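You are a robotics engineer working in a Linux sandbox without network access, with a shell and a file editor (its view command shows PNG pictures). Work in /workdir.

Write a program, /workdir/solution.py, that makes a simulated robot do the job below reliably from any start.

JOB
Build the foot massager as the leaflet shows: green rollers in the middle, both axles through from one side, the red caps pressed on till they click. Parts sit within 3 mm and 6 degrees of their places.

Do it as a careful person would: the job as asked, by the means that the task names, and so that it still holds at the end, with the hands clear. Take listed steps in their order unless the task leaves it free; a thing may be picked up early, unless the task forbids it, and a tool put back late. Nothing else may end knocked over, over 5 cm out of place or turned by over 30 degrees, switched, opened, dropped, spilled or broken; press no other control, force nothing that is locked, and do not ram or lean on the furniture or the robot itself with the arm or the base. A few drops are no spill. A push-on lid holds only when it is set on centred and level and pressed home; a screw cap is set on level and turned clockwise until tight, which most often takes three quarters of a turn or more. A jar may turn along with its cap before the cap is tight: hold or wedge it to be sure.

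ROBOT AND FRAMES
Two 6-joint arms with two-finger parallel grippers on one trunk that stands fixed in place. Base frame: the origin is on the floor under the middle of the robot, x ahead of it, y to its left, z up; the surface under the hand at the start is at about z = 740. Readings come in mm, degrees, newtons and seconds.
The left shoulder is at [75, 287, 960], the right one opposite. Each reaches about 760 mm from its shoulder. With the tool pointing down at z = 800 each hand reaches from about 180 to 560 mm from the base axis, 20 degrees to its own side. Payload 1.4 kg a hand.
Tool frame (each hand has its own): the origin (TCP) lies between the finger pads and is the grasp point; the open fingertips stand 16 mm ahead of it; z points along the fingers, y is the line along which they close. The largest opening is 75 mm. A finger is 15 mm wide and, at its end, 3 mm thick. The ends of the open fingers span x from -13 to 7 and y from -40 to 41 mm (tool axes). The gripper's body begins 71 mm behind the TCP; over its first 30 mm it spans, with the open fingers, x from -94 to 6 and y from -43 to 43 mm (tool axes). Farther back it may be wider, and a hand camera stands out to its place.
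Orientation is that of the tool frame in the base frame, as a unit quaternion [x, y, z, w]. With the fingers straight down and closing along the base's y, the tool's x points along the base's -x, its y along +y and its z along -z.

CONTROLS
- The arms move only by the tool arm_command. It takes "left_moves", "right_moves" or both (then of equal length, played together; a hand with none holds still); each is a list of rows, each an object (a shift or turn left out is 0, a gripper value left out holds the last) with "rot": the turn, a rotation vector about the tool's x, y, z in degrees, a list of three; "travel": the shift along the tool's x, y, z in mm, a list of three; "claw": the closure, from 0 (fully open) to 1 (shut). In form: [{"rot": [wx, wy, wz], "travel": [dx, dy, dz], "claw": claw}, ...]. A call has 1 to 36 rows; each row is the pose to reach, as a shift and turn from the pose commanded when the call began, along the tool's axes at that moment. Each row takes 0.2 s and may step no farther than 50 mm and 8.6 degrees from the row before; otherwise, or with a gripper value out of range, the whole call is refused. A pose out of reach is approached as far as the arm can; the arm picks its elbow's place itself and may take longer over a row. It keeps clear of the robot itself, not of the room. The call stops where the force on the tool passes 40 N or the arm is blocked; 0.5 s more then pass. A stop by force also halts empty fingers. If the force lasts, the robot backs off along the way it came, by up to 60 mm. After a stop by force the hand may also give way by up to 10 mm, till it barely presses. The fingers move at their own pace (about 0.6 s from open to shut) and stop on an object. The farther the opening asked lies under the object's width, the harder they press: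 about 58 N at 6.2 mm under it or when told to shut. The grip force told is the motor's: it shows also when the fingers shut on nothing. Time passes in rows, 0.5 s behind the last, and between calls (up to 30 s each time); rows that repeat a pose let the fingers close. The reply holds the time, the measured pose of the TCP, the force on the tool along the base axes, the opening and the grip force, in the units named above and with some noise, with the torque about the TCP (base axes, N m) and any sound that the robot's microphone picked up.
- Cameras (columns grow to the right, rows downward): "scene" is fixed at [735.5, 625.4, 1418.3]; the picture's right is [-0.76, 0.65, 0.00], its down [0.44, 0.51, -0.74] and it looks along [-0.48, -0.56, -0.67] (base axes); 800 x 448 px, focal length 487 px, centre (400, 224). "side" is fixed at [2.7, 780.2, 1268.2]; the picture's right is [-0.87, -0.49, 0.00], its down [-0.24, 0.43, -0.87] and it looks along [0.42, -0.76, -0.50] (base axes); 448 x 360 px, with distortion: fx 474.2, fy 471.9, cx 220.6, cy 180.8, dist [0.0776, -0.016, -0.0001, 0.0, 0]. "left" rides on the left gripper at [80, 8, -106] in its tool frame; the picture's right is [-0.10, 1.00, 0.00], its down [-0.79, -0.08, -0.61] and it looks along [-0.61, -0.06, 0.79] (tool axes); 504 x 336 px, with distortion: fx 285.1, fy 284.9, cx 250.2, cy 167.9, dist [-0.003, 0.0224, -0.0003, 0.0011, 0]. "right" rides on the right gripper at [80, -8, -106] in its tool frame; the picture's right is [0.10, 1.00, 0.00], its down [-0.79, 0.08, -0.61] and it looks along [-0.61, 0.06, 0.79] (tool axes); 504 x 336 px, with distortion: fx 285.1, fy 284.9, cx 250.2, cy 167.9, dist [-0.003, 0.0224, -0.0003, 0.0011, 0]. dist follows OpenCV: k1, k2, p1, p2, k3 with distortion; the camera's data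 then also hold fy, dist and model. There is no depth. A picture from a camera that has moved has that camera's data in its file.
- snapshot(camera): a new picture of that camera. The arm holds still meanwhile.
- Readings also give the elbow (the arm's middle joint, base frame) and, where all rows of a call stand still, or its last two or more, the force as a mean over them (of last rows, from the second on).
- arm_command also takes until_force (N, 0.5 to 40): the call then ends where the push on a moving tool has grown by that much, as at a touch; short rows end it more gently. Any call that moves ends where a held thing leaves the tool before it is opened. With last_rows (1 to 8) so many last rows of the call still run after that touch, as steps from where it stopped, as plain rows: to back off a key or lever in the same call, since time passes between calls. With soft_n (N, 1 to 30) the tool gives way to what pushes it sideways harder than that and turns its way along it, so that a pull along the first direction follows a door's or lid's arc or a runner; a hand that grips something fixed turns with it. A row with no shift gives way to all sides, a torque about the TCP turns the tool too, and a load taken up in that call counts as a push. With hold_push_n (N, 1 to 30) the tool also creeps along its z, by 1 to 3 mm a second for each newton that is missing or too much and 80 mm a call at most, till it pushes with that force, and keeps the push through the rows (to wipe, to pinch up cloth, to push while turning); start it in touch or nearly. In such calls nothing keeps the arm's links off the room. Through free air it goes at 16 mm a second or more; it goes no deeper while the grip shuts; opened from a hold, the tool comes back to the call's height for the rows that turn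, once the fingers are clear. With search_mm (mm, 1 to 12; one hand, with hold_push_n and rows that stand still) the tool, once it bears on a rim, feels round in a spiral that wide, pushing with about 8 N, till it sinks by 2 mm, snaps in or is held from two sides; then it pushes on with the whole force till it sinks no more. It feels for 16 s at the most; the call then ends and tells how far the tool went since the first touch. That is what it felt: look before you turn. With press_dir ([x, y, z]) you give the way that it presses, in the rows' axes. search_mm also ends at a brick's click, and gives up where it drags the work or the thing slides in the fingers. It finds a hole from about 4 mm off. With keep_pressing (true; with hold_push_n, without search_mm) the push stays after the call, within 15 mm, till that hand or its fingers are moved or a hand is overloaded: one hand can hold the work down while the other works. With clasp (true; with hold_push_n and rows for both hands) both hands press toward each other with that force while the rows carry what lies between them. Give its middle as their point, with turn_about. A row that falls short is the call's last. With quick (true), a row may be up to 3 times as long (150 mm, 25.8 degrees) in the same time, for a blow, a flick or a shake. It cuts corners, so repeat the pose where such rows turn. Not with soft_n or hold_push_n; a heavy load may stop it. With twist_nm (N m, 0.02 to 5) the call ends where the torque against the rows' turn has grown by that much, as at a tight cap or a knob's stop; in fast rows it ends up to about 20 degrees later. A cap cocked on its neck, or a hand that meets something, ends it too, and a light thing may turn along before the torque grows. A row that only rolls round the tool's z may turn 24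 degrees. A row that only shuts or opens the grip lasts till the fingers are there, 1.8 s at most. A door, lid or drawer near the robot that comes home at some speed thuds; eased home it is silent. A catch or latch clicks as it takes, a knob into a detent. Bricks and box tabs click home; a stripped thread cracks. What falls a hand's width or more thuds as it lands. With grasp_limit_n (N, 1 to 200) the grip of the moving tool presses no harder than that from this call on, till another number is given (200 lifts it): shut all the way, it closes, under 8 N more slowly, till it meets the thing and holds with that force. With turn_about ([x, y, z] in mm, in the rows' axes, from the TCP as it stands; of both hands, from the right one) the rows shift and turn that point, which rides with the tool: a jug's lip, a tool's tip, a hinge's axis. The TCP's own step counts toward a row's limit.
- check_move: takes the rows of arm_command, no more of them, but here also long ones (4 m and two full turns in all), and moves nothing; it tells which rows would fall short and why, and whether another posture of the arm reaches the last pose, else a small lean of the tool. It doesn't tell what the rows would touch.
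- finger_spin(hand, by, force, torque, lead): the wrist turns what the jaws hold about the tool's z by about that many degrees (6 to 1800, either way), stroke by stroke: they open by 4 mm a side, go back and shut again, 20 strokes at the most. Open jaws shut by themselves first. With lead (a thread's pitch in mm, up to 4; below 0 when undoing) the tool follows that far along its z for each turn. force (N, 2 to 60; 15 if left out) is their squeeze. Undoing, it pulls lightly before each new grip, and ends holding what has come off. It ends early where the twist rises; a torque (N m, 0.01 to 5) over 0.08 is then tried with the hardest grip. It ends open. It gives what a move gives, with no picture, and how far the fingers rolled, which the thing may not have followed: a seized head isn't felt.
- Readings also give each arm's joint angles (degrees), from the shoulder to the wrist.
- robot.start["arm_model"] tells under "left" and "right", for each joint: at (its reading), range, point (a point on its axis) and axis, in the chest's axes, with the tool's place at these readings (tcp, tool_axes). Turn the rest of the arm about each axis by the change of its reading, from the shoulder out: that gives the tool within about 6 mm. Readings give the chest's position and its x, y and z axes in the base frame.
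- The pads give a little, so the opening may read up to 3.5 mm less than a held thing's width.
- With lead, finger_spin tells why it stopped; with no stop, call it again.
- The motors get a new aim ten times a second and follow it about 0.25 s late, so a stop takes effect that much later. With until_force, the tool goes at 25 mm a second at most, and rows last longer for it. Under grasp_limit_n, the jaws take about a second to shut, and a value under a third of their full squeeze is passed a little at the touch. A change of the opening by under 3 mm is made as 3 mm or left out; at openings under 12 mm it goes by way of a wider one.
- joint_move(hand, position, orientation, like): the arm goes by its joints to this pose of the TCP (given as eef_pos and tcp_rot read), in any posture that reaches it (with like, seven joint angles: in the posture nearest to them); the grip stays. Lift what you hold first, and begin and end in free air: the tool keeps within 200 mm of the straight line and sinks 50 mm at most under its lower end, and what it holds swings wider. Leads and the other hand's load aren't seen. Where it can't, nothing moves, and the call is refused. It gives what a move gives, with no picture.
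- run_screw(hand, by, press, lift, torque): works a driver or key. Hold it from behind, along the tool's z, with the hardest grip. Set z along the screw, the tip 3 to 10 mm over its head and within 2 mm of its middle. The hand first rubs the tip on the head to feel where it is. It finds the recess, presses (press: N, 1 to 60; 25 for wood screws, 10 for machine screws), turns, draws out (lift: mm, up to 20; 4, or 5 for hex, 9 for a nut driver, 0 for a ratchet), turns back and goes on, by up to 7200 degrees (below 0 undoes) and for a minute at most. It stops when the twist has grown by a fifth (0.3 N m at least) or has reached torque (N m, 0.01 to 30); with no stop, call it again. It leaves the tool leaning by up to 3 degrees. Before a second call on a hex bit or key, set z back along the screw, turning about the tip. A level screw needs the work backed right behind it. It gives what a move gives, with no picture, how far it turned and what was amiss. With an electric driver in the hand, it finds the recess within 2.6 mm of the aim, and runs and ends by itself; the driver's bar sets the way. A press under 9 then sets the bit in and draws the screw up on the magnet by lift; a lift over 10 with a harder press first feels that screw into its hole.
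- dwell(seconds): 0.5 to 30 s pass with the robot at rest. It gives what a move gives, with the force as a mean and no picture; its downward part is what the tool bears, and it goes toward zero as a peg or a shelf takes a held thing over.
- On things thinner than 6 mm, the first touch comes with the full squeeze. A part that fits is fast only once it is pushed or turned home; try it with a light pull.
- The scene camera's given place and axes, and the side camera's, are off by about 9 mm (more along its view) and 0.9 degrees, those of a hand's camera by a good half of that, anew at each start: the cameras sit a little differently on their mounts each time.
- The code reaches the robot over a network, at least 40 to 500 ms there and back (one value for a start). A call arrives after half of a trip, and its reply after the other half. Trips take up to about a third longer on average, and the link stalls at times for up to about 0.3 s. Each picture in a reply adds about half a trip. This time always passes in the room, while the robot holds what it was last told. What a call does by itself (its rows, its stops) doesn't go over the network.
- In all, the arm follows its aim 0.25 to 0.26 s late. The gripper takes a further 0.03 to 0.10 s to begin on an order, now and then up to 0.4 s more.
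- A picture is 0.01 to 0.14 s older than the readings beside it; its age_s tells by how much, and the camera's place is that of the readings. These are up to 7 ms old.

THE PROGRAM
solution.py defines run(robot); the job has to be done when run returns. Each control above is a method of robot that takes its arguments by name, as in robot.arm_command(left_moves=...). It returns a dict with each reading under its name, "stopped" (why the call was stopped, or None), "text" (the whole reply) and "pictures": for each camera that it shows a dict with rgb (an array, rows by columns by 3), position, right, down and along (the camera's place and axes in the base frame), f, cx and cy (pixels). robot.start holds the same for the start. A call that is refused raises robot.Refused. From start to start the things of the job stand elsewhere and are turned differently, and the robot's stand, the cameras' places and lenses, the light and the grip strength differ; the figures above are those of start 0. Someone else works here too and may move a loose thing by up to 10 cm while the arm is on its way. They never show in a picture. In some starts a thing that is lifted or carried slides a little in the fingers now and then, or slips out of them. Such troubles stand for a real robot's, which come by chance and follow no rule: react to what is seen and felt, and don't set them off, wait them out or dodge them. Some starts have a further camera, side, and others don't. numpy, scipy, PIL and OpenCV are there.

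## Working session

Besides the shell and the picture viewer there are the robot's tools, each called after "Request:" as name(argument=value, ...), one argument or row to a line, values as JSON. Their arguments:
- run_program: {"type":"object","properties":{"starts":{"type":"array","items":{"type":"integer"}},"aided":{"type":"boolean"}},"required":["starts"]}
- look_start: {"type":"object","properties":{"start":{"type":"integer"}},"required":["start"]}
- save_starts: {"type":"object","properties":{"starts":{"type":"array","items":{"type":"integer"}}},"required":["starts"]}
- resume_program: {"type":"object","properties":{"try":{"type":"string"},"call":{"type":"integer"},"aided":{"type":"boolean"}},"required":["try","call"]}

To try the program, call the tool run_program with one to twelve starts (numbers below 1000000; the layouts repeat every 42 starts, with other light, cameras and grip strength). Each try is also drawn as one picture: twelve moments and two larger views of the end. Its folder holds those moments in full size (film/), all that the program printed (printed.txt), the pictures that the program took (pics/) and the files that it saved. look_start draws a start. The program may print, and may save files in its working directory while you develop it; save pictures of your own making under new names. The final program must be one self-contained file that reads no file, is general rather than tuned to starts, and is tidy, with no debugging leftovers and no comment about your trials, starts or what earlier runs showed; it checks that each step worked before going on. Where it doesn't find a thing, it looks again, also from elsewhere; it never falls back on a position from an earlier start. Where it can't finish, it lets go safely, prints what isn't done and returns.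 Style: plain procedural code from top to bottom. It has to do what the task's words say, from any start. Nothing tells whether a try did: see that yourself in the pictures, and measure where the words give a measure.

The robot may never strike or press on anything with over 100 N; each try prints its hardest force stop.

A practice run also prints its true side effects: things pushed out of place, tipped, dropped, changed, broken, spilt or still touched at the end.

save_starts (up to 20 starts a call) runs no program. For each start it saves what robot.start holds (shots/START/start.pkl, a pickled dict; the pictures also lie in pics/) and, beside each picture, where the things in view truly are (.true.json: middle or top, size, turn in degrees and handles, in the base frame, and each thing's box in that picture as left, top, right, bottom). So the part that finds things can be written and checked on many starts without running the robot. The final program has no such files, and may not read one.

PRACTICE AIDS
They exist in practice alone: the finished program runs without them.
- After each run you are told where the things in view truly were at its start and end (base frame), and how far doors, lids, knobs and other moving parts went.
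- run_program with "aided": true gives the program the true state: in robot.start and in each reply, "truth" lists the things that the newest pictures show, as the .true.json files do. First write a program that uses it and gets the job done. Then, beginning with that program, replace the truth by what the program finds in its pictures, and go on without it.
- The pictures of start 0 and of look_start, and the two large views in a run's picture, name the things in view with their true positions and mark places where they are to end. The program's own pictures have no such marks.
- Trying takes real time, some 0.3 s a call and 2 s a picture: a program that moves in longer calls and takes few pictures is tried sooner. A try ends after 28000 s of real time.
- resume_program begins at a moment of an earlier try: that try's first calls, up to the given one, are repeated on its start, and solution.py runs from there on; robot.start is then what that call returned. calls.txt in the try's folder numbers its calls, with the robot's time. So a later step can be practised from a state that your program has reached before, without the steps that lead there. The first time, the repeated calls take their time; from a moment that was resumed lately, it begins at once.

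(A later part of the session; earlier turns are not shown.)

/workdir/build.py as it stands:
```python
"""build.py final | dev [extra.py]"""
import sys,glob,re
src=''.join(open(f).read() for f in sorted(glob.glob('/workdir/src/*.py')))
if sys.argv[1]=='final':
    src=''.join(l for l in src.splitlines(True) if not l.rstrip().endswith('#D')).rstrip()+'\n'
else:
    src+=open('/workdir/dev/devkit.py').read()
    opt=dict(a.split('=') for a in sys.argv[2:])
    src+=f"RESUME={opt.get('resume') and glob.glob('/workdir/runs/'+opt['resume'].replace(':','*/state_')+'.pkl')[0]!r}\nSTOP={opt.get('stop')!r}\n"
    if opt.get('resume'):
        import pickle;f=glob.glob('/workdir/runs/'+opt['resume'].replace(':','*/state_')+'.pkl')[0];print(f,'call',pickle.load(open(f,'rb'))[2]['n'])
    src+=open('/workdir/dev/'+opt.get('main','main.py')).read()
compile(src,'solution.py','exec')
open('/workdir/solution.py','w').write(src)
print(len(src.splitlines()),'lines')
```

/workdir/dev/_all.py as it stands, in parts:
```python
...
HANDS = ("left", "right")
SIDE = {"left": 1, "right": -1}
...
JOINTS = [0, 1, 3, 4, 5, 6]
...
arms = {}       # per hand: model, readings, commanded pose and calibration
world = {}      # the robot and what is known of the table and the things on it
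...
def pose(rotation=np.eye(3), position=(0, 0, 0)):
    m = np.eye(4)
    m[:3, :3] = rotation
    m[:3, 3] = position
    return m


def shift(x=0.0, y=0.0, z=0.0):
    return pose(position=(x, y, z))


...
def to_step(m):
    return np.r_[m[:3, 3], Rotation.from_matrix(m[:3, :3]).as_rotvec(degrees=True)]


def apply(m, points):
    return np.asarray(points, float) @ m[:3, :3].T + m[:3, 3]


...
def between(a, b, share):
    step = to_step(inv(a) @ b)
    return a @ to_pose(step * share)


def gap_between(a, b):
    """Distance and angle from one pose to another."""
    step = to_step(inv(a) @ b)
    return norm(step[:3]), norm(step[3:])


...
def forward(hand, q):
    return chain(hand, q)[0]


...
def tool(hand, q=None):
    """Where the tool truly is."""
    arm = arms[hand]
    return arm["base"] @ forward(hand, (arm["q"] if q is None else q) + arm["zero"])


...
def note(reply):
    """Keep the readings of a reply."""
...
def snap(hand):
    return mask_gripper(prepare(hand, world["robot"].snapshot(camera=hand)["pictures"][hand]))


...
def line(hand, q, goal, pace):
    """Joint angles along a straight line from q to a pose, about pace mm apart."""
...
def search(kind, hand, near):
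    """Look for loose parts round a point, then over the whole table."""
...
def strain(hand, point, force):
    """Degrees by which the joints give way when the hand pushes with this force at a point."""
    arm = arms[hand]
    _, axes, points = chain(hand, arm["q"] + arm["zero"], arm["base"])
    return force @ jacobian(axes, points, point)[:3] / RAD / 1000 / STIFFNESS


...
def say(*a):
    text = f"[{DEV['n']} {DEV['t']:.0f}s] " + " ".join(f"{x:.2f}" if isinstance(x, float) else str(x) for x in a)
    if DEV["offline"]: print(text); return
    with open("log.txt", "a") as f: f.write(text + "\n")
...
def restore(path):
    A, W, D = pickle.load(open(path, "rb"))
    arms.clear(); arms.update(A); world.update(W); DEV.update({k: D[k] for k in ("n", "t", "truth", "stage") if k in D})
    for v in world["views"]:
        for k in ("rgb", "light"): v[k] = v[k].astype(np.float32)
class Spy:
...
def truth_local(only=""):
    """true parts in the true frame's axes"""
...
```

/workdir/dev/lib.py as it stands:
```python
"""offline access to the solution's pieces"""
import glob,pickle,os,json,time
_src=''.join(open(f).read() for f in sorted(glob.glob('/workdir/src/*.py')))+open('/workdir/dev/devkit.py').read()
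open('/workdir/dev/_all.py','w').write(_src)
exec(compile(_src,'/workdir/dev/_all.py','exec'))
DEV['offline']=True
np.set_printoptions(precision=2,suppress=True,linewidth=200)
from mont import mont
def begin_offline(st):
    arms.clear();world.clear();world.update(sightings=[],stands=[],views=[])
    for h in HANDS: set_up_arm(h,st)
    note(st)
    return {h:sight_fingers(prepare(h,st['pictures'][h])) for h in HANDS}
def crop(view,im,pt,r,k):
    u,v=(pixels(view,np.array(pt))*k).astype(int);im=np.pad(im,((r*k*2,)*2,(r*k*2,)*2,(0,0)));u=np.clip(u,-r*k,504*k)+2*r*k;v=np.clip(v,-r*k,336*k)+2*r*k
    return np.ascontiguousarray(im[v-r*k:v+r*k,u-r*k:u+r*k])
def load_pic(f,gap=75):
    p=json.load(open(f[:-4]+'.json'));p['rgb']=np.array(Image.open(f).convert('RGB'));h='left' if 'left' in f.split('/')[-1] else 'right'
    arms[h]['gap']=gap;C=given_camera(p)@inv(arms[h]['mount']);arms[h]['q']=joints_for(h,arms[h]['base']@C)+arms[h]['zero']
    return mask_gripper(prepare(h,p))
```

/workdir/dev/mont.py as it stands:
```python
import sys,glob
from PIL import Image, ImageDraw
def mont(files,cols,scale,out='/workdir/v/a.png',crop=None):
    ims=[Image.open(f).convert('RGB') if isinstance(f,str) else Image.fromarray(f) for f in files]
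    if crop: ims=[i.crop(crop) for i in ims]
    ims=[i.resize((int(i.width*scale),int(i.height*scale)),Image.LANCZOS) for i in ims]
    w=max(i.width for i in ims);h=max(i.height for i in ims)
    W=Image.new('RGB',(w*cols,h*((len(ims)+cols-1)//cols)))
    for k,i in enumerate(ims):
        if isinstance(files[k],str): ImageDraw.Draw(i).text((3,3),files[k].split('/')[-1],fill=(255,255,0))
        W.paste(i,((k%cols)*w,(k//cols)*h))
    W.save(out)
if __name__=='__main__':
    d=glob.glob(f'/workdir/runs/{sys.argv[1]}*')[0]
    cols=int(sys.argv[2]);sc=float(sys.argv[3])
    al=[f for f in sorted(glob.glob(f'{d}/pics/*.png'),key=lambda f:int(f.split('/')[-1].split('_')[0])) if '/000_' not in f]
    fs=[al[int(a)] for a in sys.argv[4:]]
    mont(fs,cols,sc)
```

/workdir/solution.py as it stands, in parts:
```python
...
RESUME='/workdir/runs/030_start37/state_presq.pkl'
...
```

```bash
cd /workdir && cat > dev/x3.py <<'EOF'


def report(tag, r, poses, point, pic=False):
    F = world["frame"]
    dev = [to_step(inv(F) @ tool(h) @ inv(poses[h]) @ shift(*point) @ pose(F[:3, :3])) - np.r_[apply(inv(F), point), 0, 0, 0] for h in HANDS]
    say(tag, *dev, r["left_force"], r["right_force"], "lead", [round(gap_between(arms[h]["command"], forward(h, arms[h]["q"]))[0]) for h in HANDS])
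    if pic: snap("right"); say("      ", truth_local("axle"))
def raw(aims, hold=0, **opts):
    tracks = {hand: [arms[hand]["command"]] for hand in aims}
    for angles in zip(*aims.values()):
        legs = {hand: (tracks[hand][-1], forward(hand, q)) for hand, q in zip(aims, angles)}
        count = int(max(max(np.divide(gap_between(*leg), (45, 7))) for leg in legs.values())) + 1
        for hand, leg in legs.items():
            tracks[hand] += [between(*leg, (i + 1) / count) for i in range(count)]
    tracks = {hand: track[1:] + track[-1:] * hold for hand, track in tracks.items()}
    steps = {hand: [to_step(inv(arms[hand]["command"]) @ goal) for goal in track] for hand, track in tracks.items()}
    moves = {hand + "_moves": [dict(travel=step[:3].tolist(), rot=step[3:].tolist(), claw=arms[hand]["claw"]) for step in each] for hand, each in steps.items()}
    reply = note(world["robot"].arm_command(**moves, **opts))
    halted = reply["stopped"]
    for hand in aims:
        arm = arms[hand]
        arm["aim"] = arm["q"] + arm["droop"] if halted else aims[hand][-1]
        arm["command"] = forward(hand, arm["aim"]) if halted else tracks[hand][-1]
    return reply
def run(robot):
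    robot = Spy(robot)
    world.update(robot=robot)
    restore(RESUME); note(robot.start)
    point, way, distance = world["sq"]
    poses = {hand: tool(hand) for hand in HANDS}
    report("before", robot.start, poses, point)
    def aim_for(hand, force):
        closed = sum(SIDE[h] * (tool(h) - poses[h])[:3, 3] @ way for h in HANDS)
        q = line(hand, arms[hand]["q"], shift(*way * closed * (0.35 if hand == "left" else -0.65)) @ poses[hand], 50)[-1]
        return q + arms[hand]["droop"] + strain(hand, point, SIDE[hand] * force * way)
    def relax():
        raw({hand: list(np.linspace(arm["aim"], arm["q"] + arm["droop"], 9)[1:]) for hand, arm in arms.items()}, 1)
        report("relaxed", robot.last, poses, point, True)
    for name, step, hold, opts in (("onerow", 2, 0, {}), ("big", 6, 0, {}), ("soft", 2, 1, dict(soft_n=30)), ("until", 4, 0, dict(quick=True))):
        for f in range(6, 37, step):
            try: r = raw({h: [aim_for(h, f)] for h in HANDS}, hold, **opts)
            except robot.Refused as e: say("refused", e); break
            report(f"{name} {f}", r, poses, point)
            if r["stopped"] or "out of reach" in r["text"]: break
        relax()
EOF
python3 build.py dev resume=030_start37:presq main=x3.py
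```

```text
/workdir/runs/030_start37/state_presq.pkl call 629
2114 lines
```

Request:
resume_program(
  try="030_start37",
  call=629,
  aided=true,
)

```text
start 37: the program ran to its end; ended at 1011 s after 24 calls; force stops 0; side effects: fr axle1 is still touched; fr cap0 is still touched; fr frame is still touched; picture: runs/032_start37/film.png
truly, at the start (base frame, mm): massager frame middle [524.0, 300.0, 767.0], turned -82.0 degrees; ribbed roller middle [476.0, -70.0, 772.0], turned 65.0 degrees; studded roller middle [476.0, -210.0, 772.0], turned -96.0 degrees; ribbed roller middle [401.0, -140.0, 772.0], turned -145.0 degrees; ribbed roller middle [401.0, -210.0, 772.0], turned -158.0 degrees; studded roller middle [401.0, -70.0, 772.0], turned -12.0 degrees; ribbed roller middle [476.0, -140.0, 772.0], turned -96.0 degrees; steel axle middle [304.0, 371.0, 760.0], turned 0.0 degrees; steel axle middle [358.0, 371.0, 760.0], turned 0.0 degrees; axle cap middle [341.0, -111.0, 761.0], turned 90.0 degrees; axle cap middle [341.0, -171.0, 761.0], turned 90.0 degrees; leaflet middle [744.0, 168.0, 873.0], turned -96.0 degrees
truly, at the end (base frame, mm): massager frame middle [345.0, 92.0, 767.0], turned -110.0 degrees; ribbed roller middle [388.0, 114.0, 774.0], turned -20.0 degrees; studded roller middle [312.0, 100.0, 774.0], turned -20.0 degrees; ribbed roller middle [361.0, 41.0, 774.0], turned -20.0 degrees; ribbed roller middle [299.0, 63.0, 774.0], turned -20.0 degrees; studded roller middle [375.0, 78.0, 774.0], turned -20.0 degrees; ribbed roller middle [326.0, 137.0, 774.0], turned -20.0 degrees; steel axle middle [314.0, 105.0, 775.0], turned -20.0 degrees; steel axle middle [376.0, 82.0, 775.0], turned -20.0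 degrees; axle cap middle [344.0, -5.0, 776.0], turned -160.0 degrees; axle cap middle [341.0, -171.0, 761.0], turned 90.0 degrees; leaflet middle [744.0, 168.0, 873.0], turned -96.0 degrees
```

```bash
cd /workdir && cat runs/032*/log.txt | cut -c1-220
```

```text
[629 984s] before [ 0.  0.  0. -0. -0. -0.] [-0.  0.  0.  0. -0.  0.] [-1.4, 0.7, 0.7] [-1.8, -1.9, 0.3] lead [5, 3]
[630 985s] onerow 6 [ 4.  -2.1  1.9 -0.  -0.4 -0.5] [-5.8  1.4  4.2  0.4  1.   0.3] [0.0, 4.6, 0.5] [-0.7, -2.8, -2.0] lead [16, 35]
[631 986s] onerow 8 [ 5.6 -2.1  2.   0.1 -0.4 -0.7] [-6.3  1.3  4.   0.3  0.6 -0. ] [4.8, 5.9, 0.5] [-3.8, -9.4, -2.0] lead [25, 53]
[632 986s] onerow 10 [ 6.2 -2.9  1.7  0.  -0.4 -0.8] [-7.1  1.8  4.8  0.6 -0.2 -0.2] [3.5, 7.9, 1.4] [-5.2, -10.5, -3.1] lead [32, 66]
[633 987s] onerow 12 [ 6.6 -2.3  1.5  0.1 -0.2 -0.7] [-7.3  2.3  5.2  0.6 -0.6 -0.3] [4.3, 9.6, -0.2] [-6.0, -10.6, -3.5] lead [39, 81]
[634 988s] TEXT ['stopped in row 1 (right hand): the arm was blocked; the commanded pose is now the measured one']
[634 988s] onerow 14 [ 5.1 -2.3 -0.6  0.2  0.3 -0.9] [-0.8  0.1  1.4 -0.  -2.2 -0.6] [0.7, 1.0, 1.8] [-0.4, -0.7, -0.8] lead [2, 3]
[635 991s] relaxed [ 5.1 -2.4 -0.6  0.2  0.3 -0.9] [-1.2  0.2  1.4  0.  -2.1 -0.6] [0.0, 1.4, -0.2] [0.1, 0.1, 0.1] lead [2, 3]
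[636 991s]        frame [344.0, 92.0, 767.0] -110.0 stee[ -2.9 -33.   35. ] stee[-2.5 33.1 35. ] axle[92.1 33.5 36. ]87
[637 992s] big 6 [ 5.7 -2.1  0.3  0.1  0.1 -0.7] [-6.7  1.3  2.9  0.5 -0.1 -0.3] [2.2, 5.1, 1.7] [2.0, -2.3, -0.8] lead [17, 39]
[638 993s] big 12 [ 6.9 -2.4  1.4  0.  -0.1 -0.7] [-7.4  2.4  3.7  0.7 -0.3 -0.3] [6.2, 9.1, 0.1] [-7.2, -13.5, -1.2] lead [38, 81]
[639 995s] TEXT ['stopped in row 2 (right hand): the arm was blocked; the commanded pose is now the measured one']
[639 995s] big 18 [ 4.1 -1.8 -2.5  0.1  0.8 -0.7] [-1.1  0.6  1.2  0.1 -2.2 -0.7] [0.1, 0.8, 0.9] [-0.7, -1.5, 0.0] lead [2, 3]
[640 997s] relaxed [ 4.4 -1.7 -2.   0.2  0.7 -0.7] [-2.   1.   1.4  0.1 -2.  -0.7] [1.3, 1.3, 0.0] [-0.5, -0.1, 0.3] lead [2, 3]
[641 997s]        frame [345.0, 92.0, 767.0] -110.0 stee[ -1.6 -33.6  35. ] stee[-2.1 32.2 35. ] axle[91.5 32.2 36. ]87
[642 998s] soft 6 [ 5.6 -2.3 -0.8  0.1  0.4 -0.7] [-5.8  2.   2.4  0.7 -0.6 -0.3] [0.0, 3.9, 1.1] [-0.8, -3.6, 0.4] lead [17, 40]
[643 999s] soft 8 [ 6.2 -2.3 -0.5  0.1  0.4 -0.8] [-6.3  2.3  2.7  0.7 -0.5 -0.3] [2.1, 6.7, 0.7] [-3.3, -7.8, -1.1] lead [25, 55]
[644 1000s] soft 10 [ 7.  -2.2 -0.4  0.2  0.3 -0.8] [-7.   3.   3.3  0.9 -0.5 -0.3] [4.9, 9.7, 1.2] [-6.1, -9.7, -0.9] lead [32, 68]
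[645 1001s] soft 12 [ 7.5 -2.3 -0.   0.1  0.2 -0.8] [-7.3  3.1  3.6  0.8 -0.5 -0.3] [6.0, 9.8, 1.9] [-6.6, -12.2, -2.1] lead [39, 82]
[646 1003s] TEXT ['stopped in row 2 (right hand): the arm was blocked; the commanded pose is now the measured one']
[646 1003s] soft 14 [ 5.7 -2.3 -2.3  0.2  0.8 -0.9] [-2.2  0.9  0.9  0.2 -1.8 -0.5] [-0.7, 1.4, 0.4] [-1.3, -0.1, 0.2] lead [2, 3]
[647 1005s] relaxed [ 5.7 -2.4 -2.2  0.2  0.8 -0.9] [-2.7  1.   0.9  0.3 -1.7 -0.5] [-0.2, 1.6, 0.6] [-0.2, 0.3, -0.4] lead [2, 3]
[648 1005s]        frame [345.0, 92.0, 767.0] -110.0 stee[ -1.6 -33.6  35. ] stee[-1.2 32.6 35. ] axle[91.5 32.2 36. ]87
[649 1006s] until 6 [ 6.4 -2.5 -1.6  0.1  0.6 -0.8] [-5.9  2.2  2.6  0.8 -0.6 -0.4] [1.3, 4.0, 0.5] [0.0, -3.8, 0.5] lead [17, 41]
[650 1007s] until 10 [ 7.  -2.4 -0.6  0.1  0.4 -0.8] [-6.9  2.7  3.1  0.9 -0.5 -0.3] [1.5, 8.4, 1.2] [-5.8, -10.4, -1.4] lead [32, 68]
[651 1009s] TEXT ['stopped in row 1 (right hand): the arm was blocked; the commanded pose is now the measured one']
[651 1009s] until 14 [ 5.5 -1.8 -2.5  0.3  0.9 -0.8] [-2.1  1.1  1.   0.5 -2.  -0.6] [-0.4, 2.8, 0.3] [-0.9, 0.5, 0.2] lead [2, 3]
[652 1011s] relaxed [ 5.4 -1.9 -2.5  0.2  0.9 -0.8] [-2.5  1.3  1.1  0.5 -1.9 -0.6] [0.1, 0.2, 1.1] [-0.3, -0.2, -0.8] lead [2, 3]
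[653 1011s]        frame [345.0, 92.0, 767.0] -110.0 stee[ -1.6 -33.6  35. ] stee[-1.2 32.6 35. ] axle[91.5 32.2 36. ]87
```

```bash
cd /workdir && grep -B4 -A3 'TEXT.*blocked' runs/023_start0/log.txt | cut -c1-200; cat > /tmp/t1.py <<'EOF'
import sys,re; sys.path.insert(0,'/workdir/dev')
from lib import *
def at(run,n):
    t=open(f'/workdir/runs/{run}/texts.txt').read().split(f'--- {n}\n')[1].split('---')[0]
    return {h:np.array(eval(re.search(h+r'_joint angles: (.*)',t).group(1)))[JOINTS] for h in HANDS}
def lead(run,state,n,force):
    restore(glob.glob(f'/workdir/runs/{state}.pkl')[0]); qs=at(run,n)
    way=world['frame'][:3,0]
    for hand in HANDS:
        arms[hand]['q']=np.array(qs[hand],float)
        p=tool(hand)[:3,3]
        s=strain(hand,p+[0,0,-8],SIDE[hand]*force*way)
        print(run,hand,force,'q',qs[hand],'strain',s,'lead %.0f %.1f'%gap_between(forward(hand,arms[hand]['q']),forward(hand,arms[hand]['q']+s)))
for run in sorted(glob.glob('/workdir/runs/02[3-9]*')):
    run=run.split('/')[-1]; L=open(f'/workdir/runs/{run}/log.txt').read().split('\n')
    sq=[(i,l) for i,l in enumerate(L) if '] squeeze' in l]
    for k,(i,l) in enumerate(sq):
        f=int(l.split()[3])
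        if k+1==len(sq) or int(sq[k+1][1].split()[3])<f:
            n=int(l[1:].split()[0]); st=(glob.glob(f'/workdir/runs/{run}/state_row-1.pkl') or glob.glob(f'/workdir/runs/{run}/state_*.pkl'))
            if not st: continue
            print('#',run,n,l.split()[4], 'BLOCK' if 'blocked' in L[i-1] else 'reach' if 'reach' in L[i-1] else '', 'left' if 'left hand' in L[i-1] else 'right' if 'right hand' in L[i-1] else '')
            if run.endswith('37') and n>700: continue
            lead(run,st[0][14:-4],n-1,f)
EOF
python3 /tmp/t1.py | cut -c1-170
```

```text
[518 793s] squeeze 30 True [ 9.6  0.3 -1.   0.7  0.8 -0.5] [-13.    1.8   2.9   0.2  -0.5  -0.3] 21.87 [7.9, 23.1, 0.4] [-8.5, -27.5, 3.9]
[519 793s]        frame [334.0, -8.0, 767.0] 253.0 stee[ -2.4 -33.2  35. ] stee[-3.  33.6 36. ] axle[86.9 33.9 36. ]88
[520 794s] squeeze 32 True [10.2  0.9 -0.2  0.8  0.7 -0.4] [-13.4   1.9   3.    0.2  -0.5  -0.3] 22.81 [10.6, 24.2, 0.0] [-11.4, -29.5, 3.4]
[521 794s]        frame [334.0, -8.0, 767.0] 253.0 stee[ -2.4 -33.2  35. ] stee[-3.  33.6 36. ] axle[86.9 33.9 36. ]89
[522 796s] TEXT ['heard: pop', 'stops so far: 1', 'stopped in row 2 (left hand): the arm was blocked (hand on something outside); the commanded pose is now the measured one']
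[522 796s] HALT stopped in row 2 (left hand): the arm was blocked (hand on something outside); the commanded pose is now the measured one []
[522 796s] squeeze 34 False [ 3.4 -3.8 -9.3  0.4  2.8 -0.9] [-6.  -1.1  0.1 -0.3 -2.9 -0.4] 23.80 [1.2, 2.2, 2.0] [-0.6, 0.0, -1.0]
[523 796s]        frame [334.0, -8.0, 767.0] 253.0 stee[ -2.4 -33.2  35. ] stee[-3.  33.6 35. ] axle[87.8 34.2 36. ]88
# 023_start0 522 False BLOCK leftTraceback (most recent call last):
  File "/tmp/t1.py", line 24, in <module>
    lead(run,st[0][14:-4],n-1,f)
    ~~~~^^^^^^^^^^^^^^^^^^^^^^^^
  File "/tmp/t1.py", line 7, in lead
    restore(glob.glob(f'/workdir/runs/{state}.pkl')[0]); qs=at(run,n)
                                                            ~~^^^^^^^
  File "/tmp/t1.py", line 5, in at
    return {h:np.array(eval(re.search(h+r'_joint angles: (.*)',t).group(1)))[JOINTS] for h in HANDS}
                            ^^^^^^^^^^^^^^^^^^^^^^^^^^^^^^^^^^^^^^^^^^^
AttributeError: 'NoneType' object has no attribute 'group'
```

```bash
cd /workdir && sed -i "s/qs=at(run,n)/qs=at(run,n) if 'joint angles' in open(f'\/workdir\/runs\/{run}\/texts.txt').read().split(f'--- {n}\\\\n')[1].split('---')[0] else at(run,n-1)/" /tmp/t1.py && python3 /tmp/t1.py | cut -c1-170
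```

```text
# 023_start0 522 False BLOCK left
023_start0 left 34 q [ 28.3  35.4 105.9  27.2  53.9 -79.1] strain [  9.66  -1.28  -2.55  -6.27 -18.58  -0.02] lead 133 25.3
023_start0 right 34 q [ 29.8  18.9 134.3  -0.4  68.4 -39.1] strain [  5.56  -3.59  -8.31 -18.88 -12.24   0.02] lead 180 34.9
# 024_start0 500 True  
024_start0 left 22 q [ 27.6  35.  106.6  27.2  53.7 -80. ] strain [  6.24  -0.78  -1.54  -3.75 -12.07  -0.  ] lead 85 16.1
024_start0 right 22 q [ 29.6  18.8 134.9  -0.7  68.4 -39.6] strain [  3.56  -2.34  -5.4  -12.25  -7.92  -0.02] lead 117 22.6
# 025_start0 552 True  
025_start0 left 18 q [ 29.8  24.5 124.9  18.3  53.4 -77.6] strain [ 4.19 -0.72 -1.54 -3.58 -9.73 -0.01] lead 61 12.9
025_start0 right 18 q [ 40.3  10.4 146.   -6.4  74.1 -29.2] strain [  1.97  -2.19  -5.25 -11.71  -5.04   0.  ] lead 108 20.2
# 027_start20 475 True  
027_start20 left 24 q [ 15.3  35.6 107.7  23.5  62.4 -57.9] strain [  6.46  -1.64  -3.45  -8.61 -11.72  -0.02] lead 106 20.5
027_start20 right 24 q [ 29.4  47.6  81.1  33.8  56.8 -67.1] strain [  8.11  -1.12  -2.12  -6.01 -12.77  -0.02] lead 117 19.8
# 027_start20 525 True  
027_start20 left 26 q [ 20.6  25.7 125.3  12.6  63.8 -51.8] strain [  5.66  -2.08  -4.67 -10.94 -11.82  -0.01] lead 115 23.3
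027_start20 right 26 q [ 31.6  34.5 104.2  22.1  57.  -64.8] strain [  7.47  -1.32  -2.83  -7.26 -13.55  -0.03] lead 112 21.3
# 029_start1 496 True  
029_start1 left 20 q [ 30.3  51.4  77.3  46.5  55.3 -72.9] strain [  6.95  -0.6   -1.    -2.74 -11.12  -0.05] lead 90 14.5
029_start1 right 20 q [ 16.2  20.3 131.7   6.   61.4 -44.1] strain [ 3.75 -1.8  -4.16 -9.6  -8.39 -0.  ] lead 93 18.9
# 029_start1 549 True  
029_start1 left 20 q [ 31.7  38.8 101.   34.6  55.  -71.1] strain [  5.92  -0.66  -1.26  -3.13 -11.02  -0.05] lead 77 14.2
029_start1 right 20 q [ 25.1  11.9 144.9  -2.2  65.9 -35.1] strain [  2.75  -2.15  -5.1  -11.42  -7.18   0.02] lead 105 20.7
# 029_start14 529 False BLOCK left
029_start14 left 24 q [ 26.3  58.5  66.4  38.8  56.3 -82.6] strain [ 10.09  -0.51  -0.76  -2.15 -13.46   0.11] lead 135 19.4
029_start14 right 24 q [ 13.4  35.4 105.8  19.4  61.3 -53.4] strain [  6.14  -1.95  -4.22 -10.69 -10.66  -0.01] lead 116 22.3
# 029_start14 580 False reach left
029_start14 left 22 q [ 26.2  58.   67.6  37.5  55.8 -83.1] strain [  9.25  -0.46  -0.69  -1.94 -12.3    0.09] lead 124 17.8
029_start14 right 22 q [ 13.5  35.8 105.   20.6  62.  -53.2] strain [ 5.63 -1.8  -3.88 -9.87 -9.84  0.01] lead 107 20.5
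# 029_start14 628 False BLOCK left
029_start14 left 24 q [ 29.   58.9  65.5  39.3  57.1 -83.3] strain [ 10.03  -0.68  -1.04  -3.03 -13.37  -0.1 ] lead 136 19.7
029_start14 right 24 q [ 11.2  29.9 112.9  17.3  61.5 -52.8] strain [  5.96  -1.75  -4.03 -10.05 -10.97   0.18] lead 110 21.5
# 029_start14 684 False reach left
029_start14 left 22 q [ 28.4  58.8  66.   39.   55.2 -83.9] strain [  9.18  -0.59  -0.9   -2.58 -12.15  -0.09] lead 124 17.9
029_start14 right 22 q [ 11.7  31.1 112.5  17.   62.  -52.4] strain [  5.44  -1.69  -3.78  -9.38 -10.04   0.16] lead 102 19.9
# 029_start2 598 True  
029_start2 left 20 q [ 28.3  37.6 103.3  30.8  56.6 -76.2] strain [  5.87  -0.7   -1.38  -3.44 -10.98  -0.03] lead 78 14.5
029_start2 right 20 q [ 27.2  19.8 133.4   2.4  65.2 -42.1] strain [  3.38  -2.03  -4.74 -10.82  -7.46   0.03] lead 103 20.1
# 029_start2 638 True  
029_start2 left 22 q [ 28.5  37.9 102.7  31.1  56.6 -76.2] strain [  6.48  -0.78  -1.54  -3.84 -12.07  -0.04] lead 87 16.0
029_start2 right 22 q [ 27.5  19.8 133.2   3.1  66.1 -41.5] strain [  3.71  -2.25  -5.25 -12.03  -8.25   0.06] lead 114 22.2
# 029_start2 696 True  
029_start2 left 22 q [ 30.9  26.9 121.9  21.3  56.5 -73.4] strain [  5.35  -0.9   -1.94  -4.56 -11.86  -0.05] lead 76 16.0
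029_start2 right 22 q [ 36.9  11.4 145.7  -4.8  69.9 -32.6] strain [  2.6   -2.57  -6.19 -13.78  -6.61   0.05] lead 126 24.1
# 029_start30 554 True  
029_start30 left 20 q [ 27.9  61.8  57.5  50.9  56.2 -90.8] strain [  8.14  -0.08  -0.08  -0.17 -11.35   0.01] lead 109 15.1
029_start30 right 20 q [ 16.3  29.8 116.4  11.   65.4 -44.7] strain [  4.1   -2.05  -4.54 -10.95  -7.52   0.01] lead 106 20.3
# 029_start30 628 True  
029_start30 left 24 q [ 28.   53.5  73.   52.1  56.1 -90.9] strain [  8.56  -0.1   -0.1   -0.22 -13.62  -0.07] lead 109 16.3
029_start30 right 24 q [ 24.9  22.4 129.2   2.9  69.9 -36.4] strain [  3.69  -2.81  -6.48 -15.01  -7.54   0.03] lead 140 26.3
# 029_start37 634 False BLOCK right
029_start37 left 16 q [ 12.8  38.3 102.5  45.6  56.8 -95.5] strain [ 4.54  0.29  0.66  1.72 -8.91 -0.01] lead 56 9.8
029_start37 right 16 q [ 45.   24.5 124.5  -5.8  76.4 -18.3] strain [  1.82  -2.12  -4.86 -11.32  -3.35   0.01] lead 105 18.9
# 029_start37 674 False BLOCK right
029_start37 left 12 q [ 12.3  38.8 102.   46.   56.6 -96.4] strain [ 3.41  0.24  0.53  1.37 -6.66 -0.02] lead 42 7.4
029_start37 right 12 q [ 44.6  23.8 126.8  -5.6  76.7 -18.4] strain [ 1.33 -1.64 -3.7  -8.56 -2.6   0.02] lead 79 14.4
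# 029_start37 711 False BLOCK right
# 029_start37 748 False BLOCK right
# 029_start37 789 False BLOCK right
# 029_start37 822 False BLOCK right
# 029_start37 861 False BLOCK right
# 029_start37 902 False BLOCK right
# 029_start7 572 True  
029_start7 left 24 q [ 18.1  53.2  73.9  52.1  55.  -90.5] strain [  8.5   -0.05  -0.03  -0.02 -13.57  -0.05] lead 108 16.1
029_start7 right 24 q [ 26.6  35.9 106.   14.3  65.1 -37.7] strain [  5.33  -2.47  -5.32 -13.34  -8.7   -0.01] lead 130 24.5
# 029_start7 623 True  
029_start7 left 20 q [ 17.6  40.6  97.8  41.4  54.7 -91.1] strain [  6.07  -0.01   0.03   0.12 -11.29  -0.05] lead 75 12.8
029_start7 right 20 q [ 34.   28.2 119.8   5.6  69.  -30.4] strain [  3.43  -2.3   -5.21 -12.42  -6.16   0.01] lead 115 21.7
```

```bash
cd /workdir && python3 - <<'EOF'
s=open('dev/x3.py').read()
a=s.index('    for name, step, hold, opts in')
s=s[:a]+'''    for f in range(6, 37, 2):
        try: r = raw({h: [aim_for(h, f)] for h in HANDS}, 1, clasp=True, hold_push_n=min(30, f - 2))
        except robot.Refused as e: say("refused", e); break
        report(f"clasp {f}", r, poses, point, f % 8 == 0)
        if r["stopped"]: break
    for f in range(f - 4, 0, -4):
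        r = raw({h: [aim_for(h, f)] for h in HANDS}, 1, clasp=True, hold_push_n=max(1, f - 2))
        report(f"unclasp {f}", r, poses, point)
    relax()
'''
open('dev/x3.py','w').write(s)
EOF
python3 build.py dev resume=030_start37:presq main=x3.py
```

```text
/workdir/runs/030_start37/state_presq.pkl call 629
2116 lines
```

Request:
resume_program(
  try="030_start37",
  call=629,
  aided=true,
)

```text
start 37: the program ran to its end; ended at 1001 s after 18 calls; force stops 1, the hardest at 45 N; side effects: fr axle1 is still touched; fr cap0 is still touched; fr frame is still touched; picture: runs/033_start37/film.png
truly, at the start (base frame, mm): massager frame middle [524.0, 300.0, 767.0], turned -82.0 degrees; ribbed roller middle [476.0, -70.0, 772.0], turned 65.0 degrees; studded roller middle [476.0, -210.0, 772.0], turned -96.0 degrees; ribbed roller middle [401.0, -140.0, 772.0], turned -145.0 degrees; ribbed roller middle [401.0, -210.0, 772.0], turned -158.0 degrees; studded roller middle [401.0, -70.0, 772.0], turned -12.0 degrees; ribbed roller middle [476.0, -140.0, 772.0], turned -96.0 degrees; steel axle middle [304.0, 371.0, 760.0], turned 0.0 degrees; steel axle middle [358.0, 371.0, 760.0], turned 0.0 degrees; axle cap middle [341.0, -111.0, 761.0], turned 90.0 degrees; axle cap middle [341.0, -171.0, 761.0], turned 90.0 degrees; leaflet middle [744.0, 168.0, 873.0], turned -96.0 degrees
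truly, at the end (base frame, mm): massager frame middle [348.0, 98.0, 769.0], turned -110.0 degrees; ribbed roller middle [391.0, 121.0, 778.0], turned -8.0 degrees; studded roller middle [315.0, 106.0, 776.0], turned -13.0 degrees; ribbed roller middle [365.0, 48.0, 775.0], turned -8.0 degrees; ribbed roller middle [302.0, 69.0, 775.0], turned -13.0 degrees; studded roller middle [378.0, 85.0, 777.0], turned -8.0 degrees; ribbed roller middle [329.0, 142.0, 777.0], turned -13.0 degrees; steel axle middle [317.0, 111.0, 777.0], turned -15.0 degrees; steel axle middle [380.0, 90.0, 778.0], turned -11.0 degrees; axle cap middle [350.0, 5.0, 775.0], turned 154.0 degrees; axle cap middle [341.0, -171.0, 761.0], turned 90.0 degrees; leaflet middle [744.0, 168.0, 873.0], turned -96.0 degrees
```

```bash
cd /workdir && cat runs/033*/log.txt | cut -c1-220
```

```text
[629 984s] before [ 0.  0.  0. -0. -0. -0.] [-0.  0.  0.  0. -0.  0.] [-1.4, 0.7, 0.7] [-1.8, -1.9, 0.3] lead [5, 3]
[630 985s] clasp 6 [ 5.3 -1.5  1.  -0.1 -0.1 -0.4] [-6.2  1.9  3.5  0.4  0.5  0.2] [2.1, 5.4, 0.8] [-3.4, -6.7, -0.6] lead [15, 35]
[631 986s] clasp 8 [ 6.  -0.9  0.3  0.   0.1 -0.3] [-6.7  2.6  2.6  0.1 -1.  -0.5] [6.2, 8.1, 1.5] [-2.6, -9.2, 0.1] lead [25, 54]
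[632 986s]        frame [345.0, 92.0, 767.0] -110.0 stee[ -2.6 -33.9  35. ] stee[-2.5 33.1 36. ] axle[88.  33.1 36. ]88
[633 987s] clasp 10 [ 6.4 -1.5 -0.9  0.4  0.6 -0.4] [-7.4  3.   2.7  0.1 -1.5 -0.6] [5.3, 10.2, 0.8] [-5.2, -10.6, 0.3] lead [32, 68]
[634 988s] clasp 12 [ 6.6 -2.3 -3.5  0.2  1.4 -0.6] [-8.5  2.9  2.1 -0.  -1.8 -0.8] [5.5, 12.8, 0.4] [-7.1, -14.9, 3.0] lead [39, 82]
[635 989s] clasp 14 [ 7.  -2.2 -4.8  0.1  2.  -0.6] [-9.1  3.3  1.8 -0.  -2.1 -0.9] [7.1, 13.8, -0.2] [-7.6, -18.6, 4.7] lead [46, 95]
[636 990s] clasp 16 [ 7.3 -2.7 -6.5 -0.1  3.  -0.6] [-9.6  3.3  1.3 -0.2 -2.5 -1.2] [6.5, 16.3, -4.2] [-10.7, -22.9, 10.3] lead [53, 109]
[637 990s]        frame [345.0, 92.0, 767.0] -110.0 stee[ -2.6 -33.9  35. ] stee[-3.4 32.8 36. ]91 axle[87.  32.7 35. ]87
[638 991s] clasp 18 [ 7.3 -2.5 -5.6 -0.1  3.3 -0.6] [-10.    3.7   0.7  -0.   -2.5  -1.1] [9.8, 17.1, -8.5] [-11.6, -27.4, 19.1] lead [60, 123]
[639 992s] clasp 20 [ 4.3 -2.4 -4.5 -0.4  4.5 -0.8] [-13.8   4.5   0.1   0.2  -1.7  -1.2] [2.1, 16.7, -10.3] [-9.2, -27.0, 21.7] lead [70, 135]
[640 993s] TEXT ['stopped in row 2 (right hand): the force on the tool passed its limit at 45 N (the readings are from after the stop); the commanded pose is now the measured one']
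[640 993s] clasp 22 [ -3.8  -1.2 -10.9  -0.7   6.8  -0.9] [-8.7 -0.2 -0.5 -1.  -2.7 -1.1] [0.9, 1.6, 0.0] [-0.4, -0.5, 0.6] lead [1, 3]
[641 995s] unclasp 18 [  2.   -0.9 -10.9   0.1   5.6  -0.8] [-15.7   5.5   2.    0.4  -1.2  -1.1] [6.3, 17.7, -3.7] [-5.6, -18.2, 12.1] lead [63, 113]
[642 996s] unclasp 14 [  1.7  -0.8 -11.1   0.    5.7  -0.7] [-15.    5.1   0.7   0.3  -1.4  -1.2] [6.3, 16.1, -5.7] [-10.5, -23.2, 16.1] lead [53, 93]
[643 997s] unclasp 10 [  1.   -1.  -12.    0.1   5.9  -0.8] [-14.5   4.5   0.5   0.1  -1.5  -1.2] [2.2, 10.1, -5.0] [-5.4, -15.9, 14.9] lead [39, 67]
[644 998s] unclasp 6 [ -0.   -1.3 -12.3  -0.1   5.8  -0.7] [-14.6   2.2  -0.9  -0.3  -0.9  -0.8] [-0.3, 5.8, -5.2] [-4.4, -11.5, 14.9] lead [26, 41]
[645 999s] unclasp 2 [ -1.5  -1.5 -10.6  -0.    4.9  -0.7] [-14.7   0.8  -1.9  -0.3  -0.2  -0.6] [-3.6, 3.2, -5.2] [-3.7, -8.2, 16.5] lead [13, 15]
[646 1001s] relaxed [ -3.7  -0.4 -10.9  -0.4   5.5  -0.3] [-14.2   0.2  -2.7  -0.7  -0.2  -0.6] [2.7, 3.3, -7.6] [-7.2, -12.7, 19.3] lead [2, 4]
[647 1001s]        frame [348.0, 98.0, 769.0] -110.0 stee[ -1.6 -33.6  37. ]91 stee[-3.4 32.8 38. ]92 axle[86.7 33.7 35. ]91
```

```bash
cd /workdir && ls runs/033*/pics runs/031*/pics runs/033*/film | head -50; cat dev/mont.py
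```

```text
runs/031_start37/pics:
686_right.json
686_right.png
688_right.json
688_right.png
691_right.json
691_right.png
693_right.json
693_right.png
695_right.json
695_right.png
697_right.json
697_right.png

runs/033_start37/film:
00_983s.png
01_983s.png
02_983s.png
03_983s.png
04_983s.png
05_983s.png
06_1001s.png
07_1001s.png
08_1001s.png
09_1001s.png
10_1001s.png
11_1001s.png

runs/033_start37/pics:
689_right.json
689_right.png
694_right.json
694_right.png
704_right.json
704_right.png
import sys,glob
from PIL import Image, ImageDraw
def mont(files,cols,scale,out='/workdir/v/a.png',crop=None):
    ims=[Image.open(f).convert('RGB') if isinstance(f,str) else Image.fromarray(f) for f in files]
    if crop: ims=[i.crop(crop) for i in ims]
    ims=[i.resize((int(i.width*scale),int(i.height*scale)),Image.LANCZOS) for i in ims]
    w=max(i.width for i in ims);h=max(i.height for i in ims)
    W=Image.new('RGB',(w*cols,h*((len(ims)+cols-1)//cols)))
    for k,i in enumerate(ims):
        if isinstance(files[k],str): ImageDraw.Draw(i).text((3,3),files[k].split('/')[-1],fill=(255,255,0))
        W.paste(i,((k%cols)*w,(k//cols)*h))
    W.save(out)
if __name__=='__main__':
    d=glob.glob(f'/workdir/runs/{sys.argv[1]}*')[0]
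    cols=int(sys.argv[2]);sc=float(sys.argv[3])
    al=[f for f in sorted(glob.glob(f'{d}/pics/*.png'),key=lambda f:int(f.split('/')[-1].split('_')[0])) if '/000_' not in f]
    fs=[al[int(a)] for a in sys.argv[4:]]
    mont(fs,cols,sc)
```

```bash
cd /workdir && python3 - <<'EOF'
import sys; sys.path.insert(0,'dev')
from mont import mont
mont(['runs/031_start37/pics/686_right.png','runs/033_start37/pics/689_right.png','runs/033_start37/pics/694_right.png','runs/033_start37/pics/704_right.png'],2,2.6,crop=(130,60,380,240))
EOF
```

```text
(no output)
```

View /workdir/v/a.png

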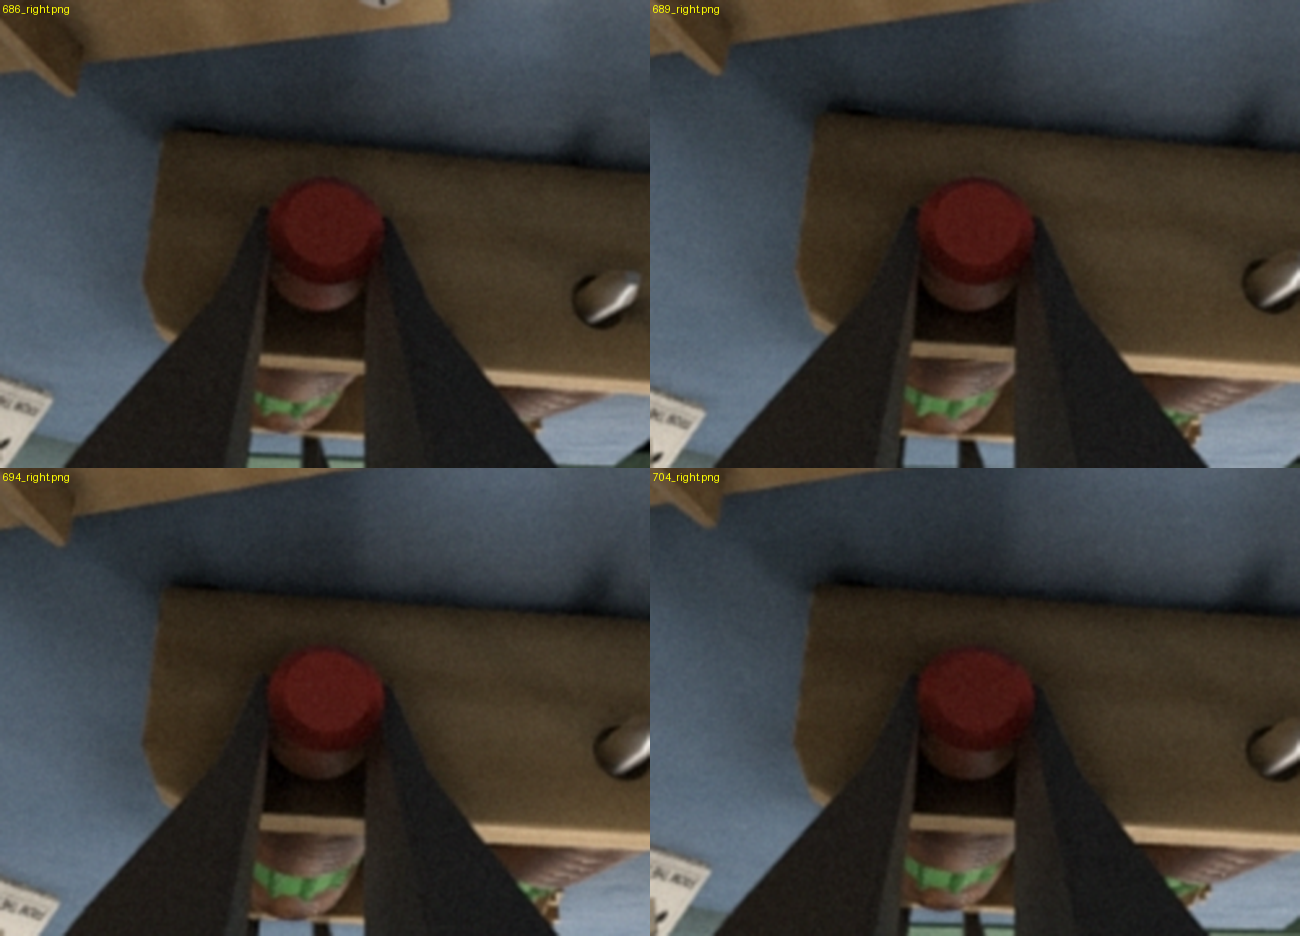

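View /workdir/runs/033_start37/film/11_1001s.png

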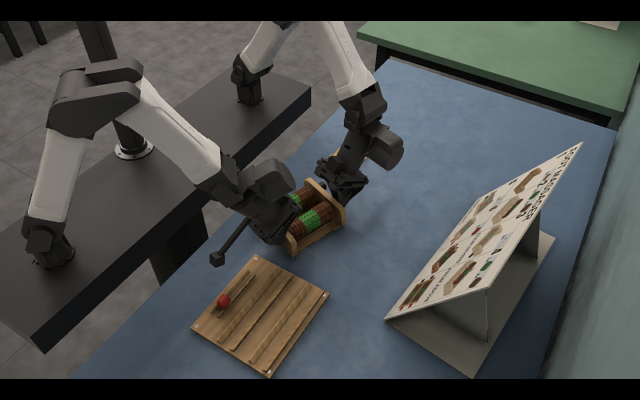

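```bash
cd /workdir && python3 - <<'EOF'
s=open('dev/x3.py').read()
a=s.index('    for f in range(6, 37, 2):')
s=s[:a]+'''    def ramp(name, do, top=24):
        for f in range(6, top + 1, 2):
            try: r = do(f)
            except robot.Refused as e: say("refused", e); break
            if f % 4 == 0 or r["stopped"]: report(f"{name} {f}", r, poses, point)
            if r["stopped"]: break
        relax()
    def single(f):
        r = raw({"left": [aim_for("left", f)]})
        return r if r["stopped"] else raw({"right": [aim_for("right", f)]})
    def offset(f, more):
        return raw({h: [aim_for(h, f) + (strain(h, point, np.array(more, float)) if h == "right" else 0)] for h in HANDS})
    ramp("single", single)
    ramp("until", lambda f: raw({h: [aim_for(h, f)] for h in HANDS}, until_force=40))
    ramp("twist", lambda f: raw({h: [aim_for(h, f)] for h in HANDS}, twist_nm=5))
    ramp("down4", lambda f: offset(f, (0, 0, -4)))
    ramp("side+", lambda f: offset(f, 3 * world["frame"][:3, 1]))
    ramp("side-", lambda f: offset(f, -3 * world["frame"][:3, 1]))
    ramp("hold1", lambda f: raw({h: [aim_for(h, f)] for h in HANDS}, hold_push_n=1, press_dir=[0.574, 0, 0.819]), 30)
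'''
open('dev/x3.py','w').write(s)
EOF
python3 build.py dev resume=030_start37:presq main=x3.py
```

```text
/workdir/runs/030_start37/state_presq.pkl call 629
2126 lines
```

Request:
resume_program(
  try="030_start37",
  call=629,
  aided=true,
)

```text
start 37: the program ran to its end; ended at 1054 s after 69 calls; force stops 0; side effects: fr axle1 is still touched; fr cap0 is still touched; fr frame is still touched; picture: runs/034_start37/film.png
truly, at the start (base frame, mm): massager frame middle [524.0, 300.0, 767.0], turned -82.0 degrees; ribbed roller middle [476.0, -70.0, 772.0], turned 65.0 degrees; studded roller middle [476.0, -210.0, 772.0], turned -96.0 degrees; ribbed roller middle [401.0, -140.0, 772.0], turned -145.0 degrees; ribbed roller middle [401.0, -210.0, 772.0], turned -158.0 degrees; studded roller middle [401.0, -70.0, 772.0], turned -12.0 degrees; ribbed roller middle [476.0, -140.0, 772.0], turned -96.0 degrees; steel axle middle [304.0, 371.0, 760.0], turned 0.0 degrees; steel axle middle [358.0, 371.0, 760.0], turned 0.0 degrees; axle cap middle [341.0, -111.0, 761.0], turned 90.0 degrees; axle cap middle [341.0, -171.0, 761.0], turned 90.0 degrees; leaflet middle [744.0, 168.0, 873.0], turned -96.0 degrees
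truly, at the end (base frame, mm): massager frame middle [351.0, 103.0, 767.0], turned -110.0 degrees; ribbed roller middle [395.0, 128.0, 774.0], turned -21.0 degrees; studded roller middle [319.0, 114.0, 774.0], turned -20.0 degrees; ribbed roller middle [368.0, 54.0, 774.0], turned -21.0 degrees; ribbed roller middle [306.0, 77.0, 774.0], turned -20.0 degrees; studded roller middle [381.0, 90.0, 774.0], turned -21.0 degrees; ribbed roller middle [333.0, 150.0, 774.0], turned -20.0 degrees; steel axle middle [321.0, 119.0, 775.0], turned -20.0 degrees; steel axle middle [383.0, 96.0, 775.0], turned -21.0 degrees; axle cap middle [361.0, 5.0, 788.0], turned -166.0 degrees; axle cap middle [341.0, -171.0, 761.0], turned 90.0 degrees; leaflet middle [744.0, 168.0, 873.0], turned -96.0 degrees
```

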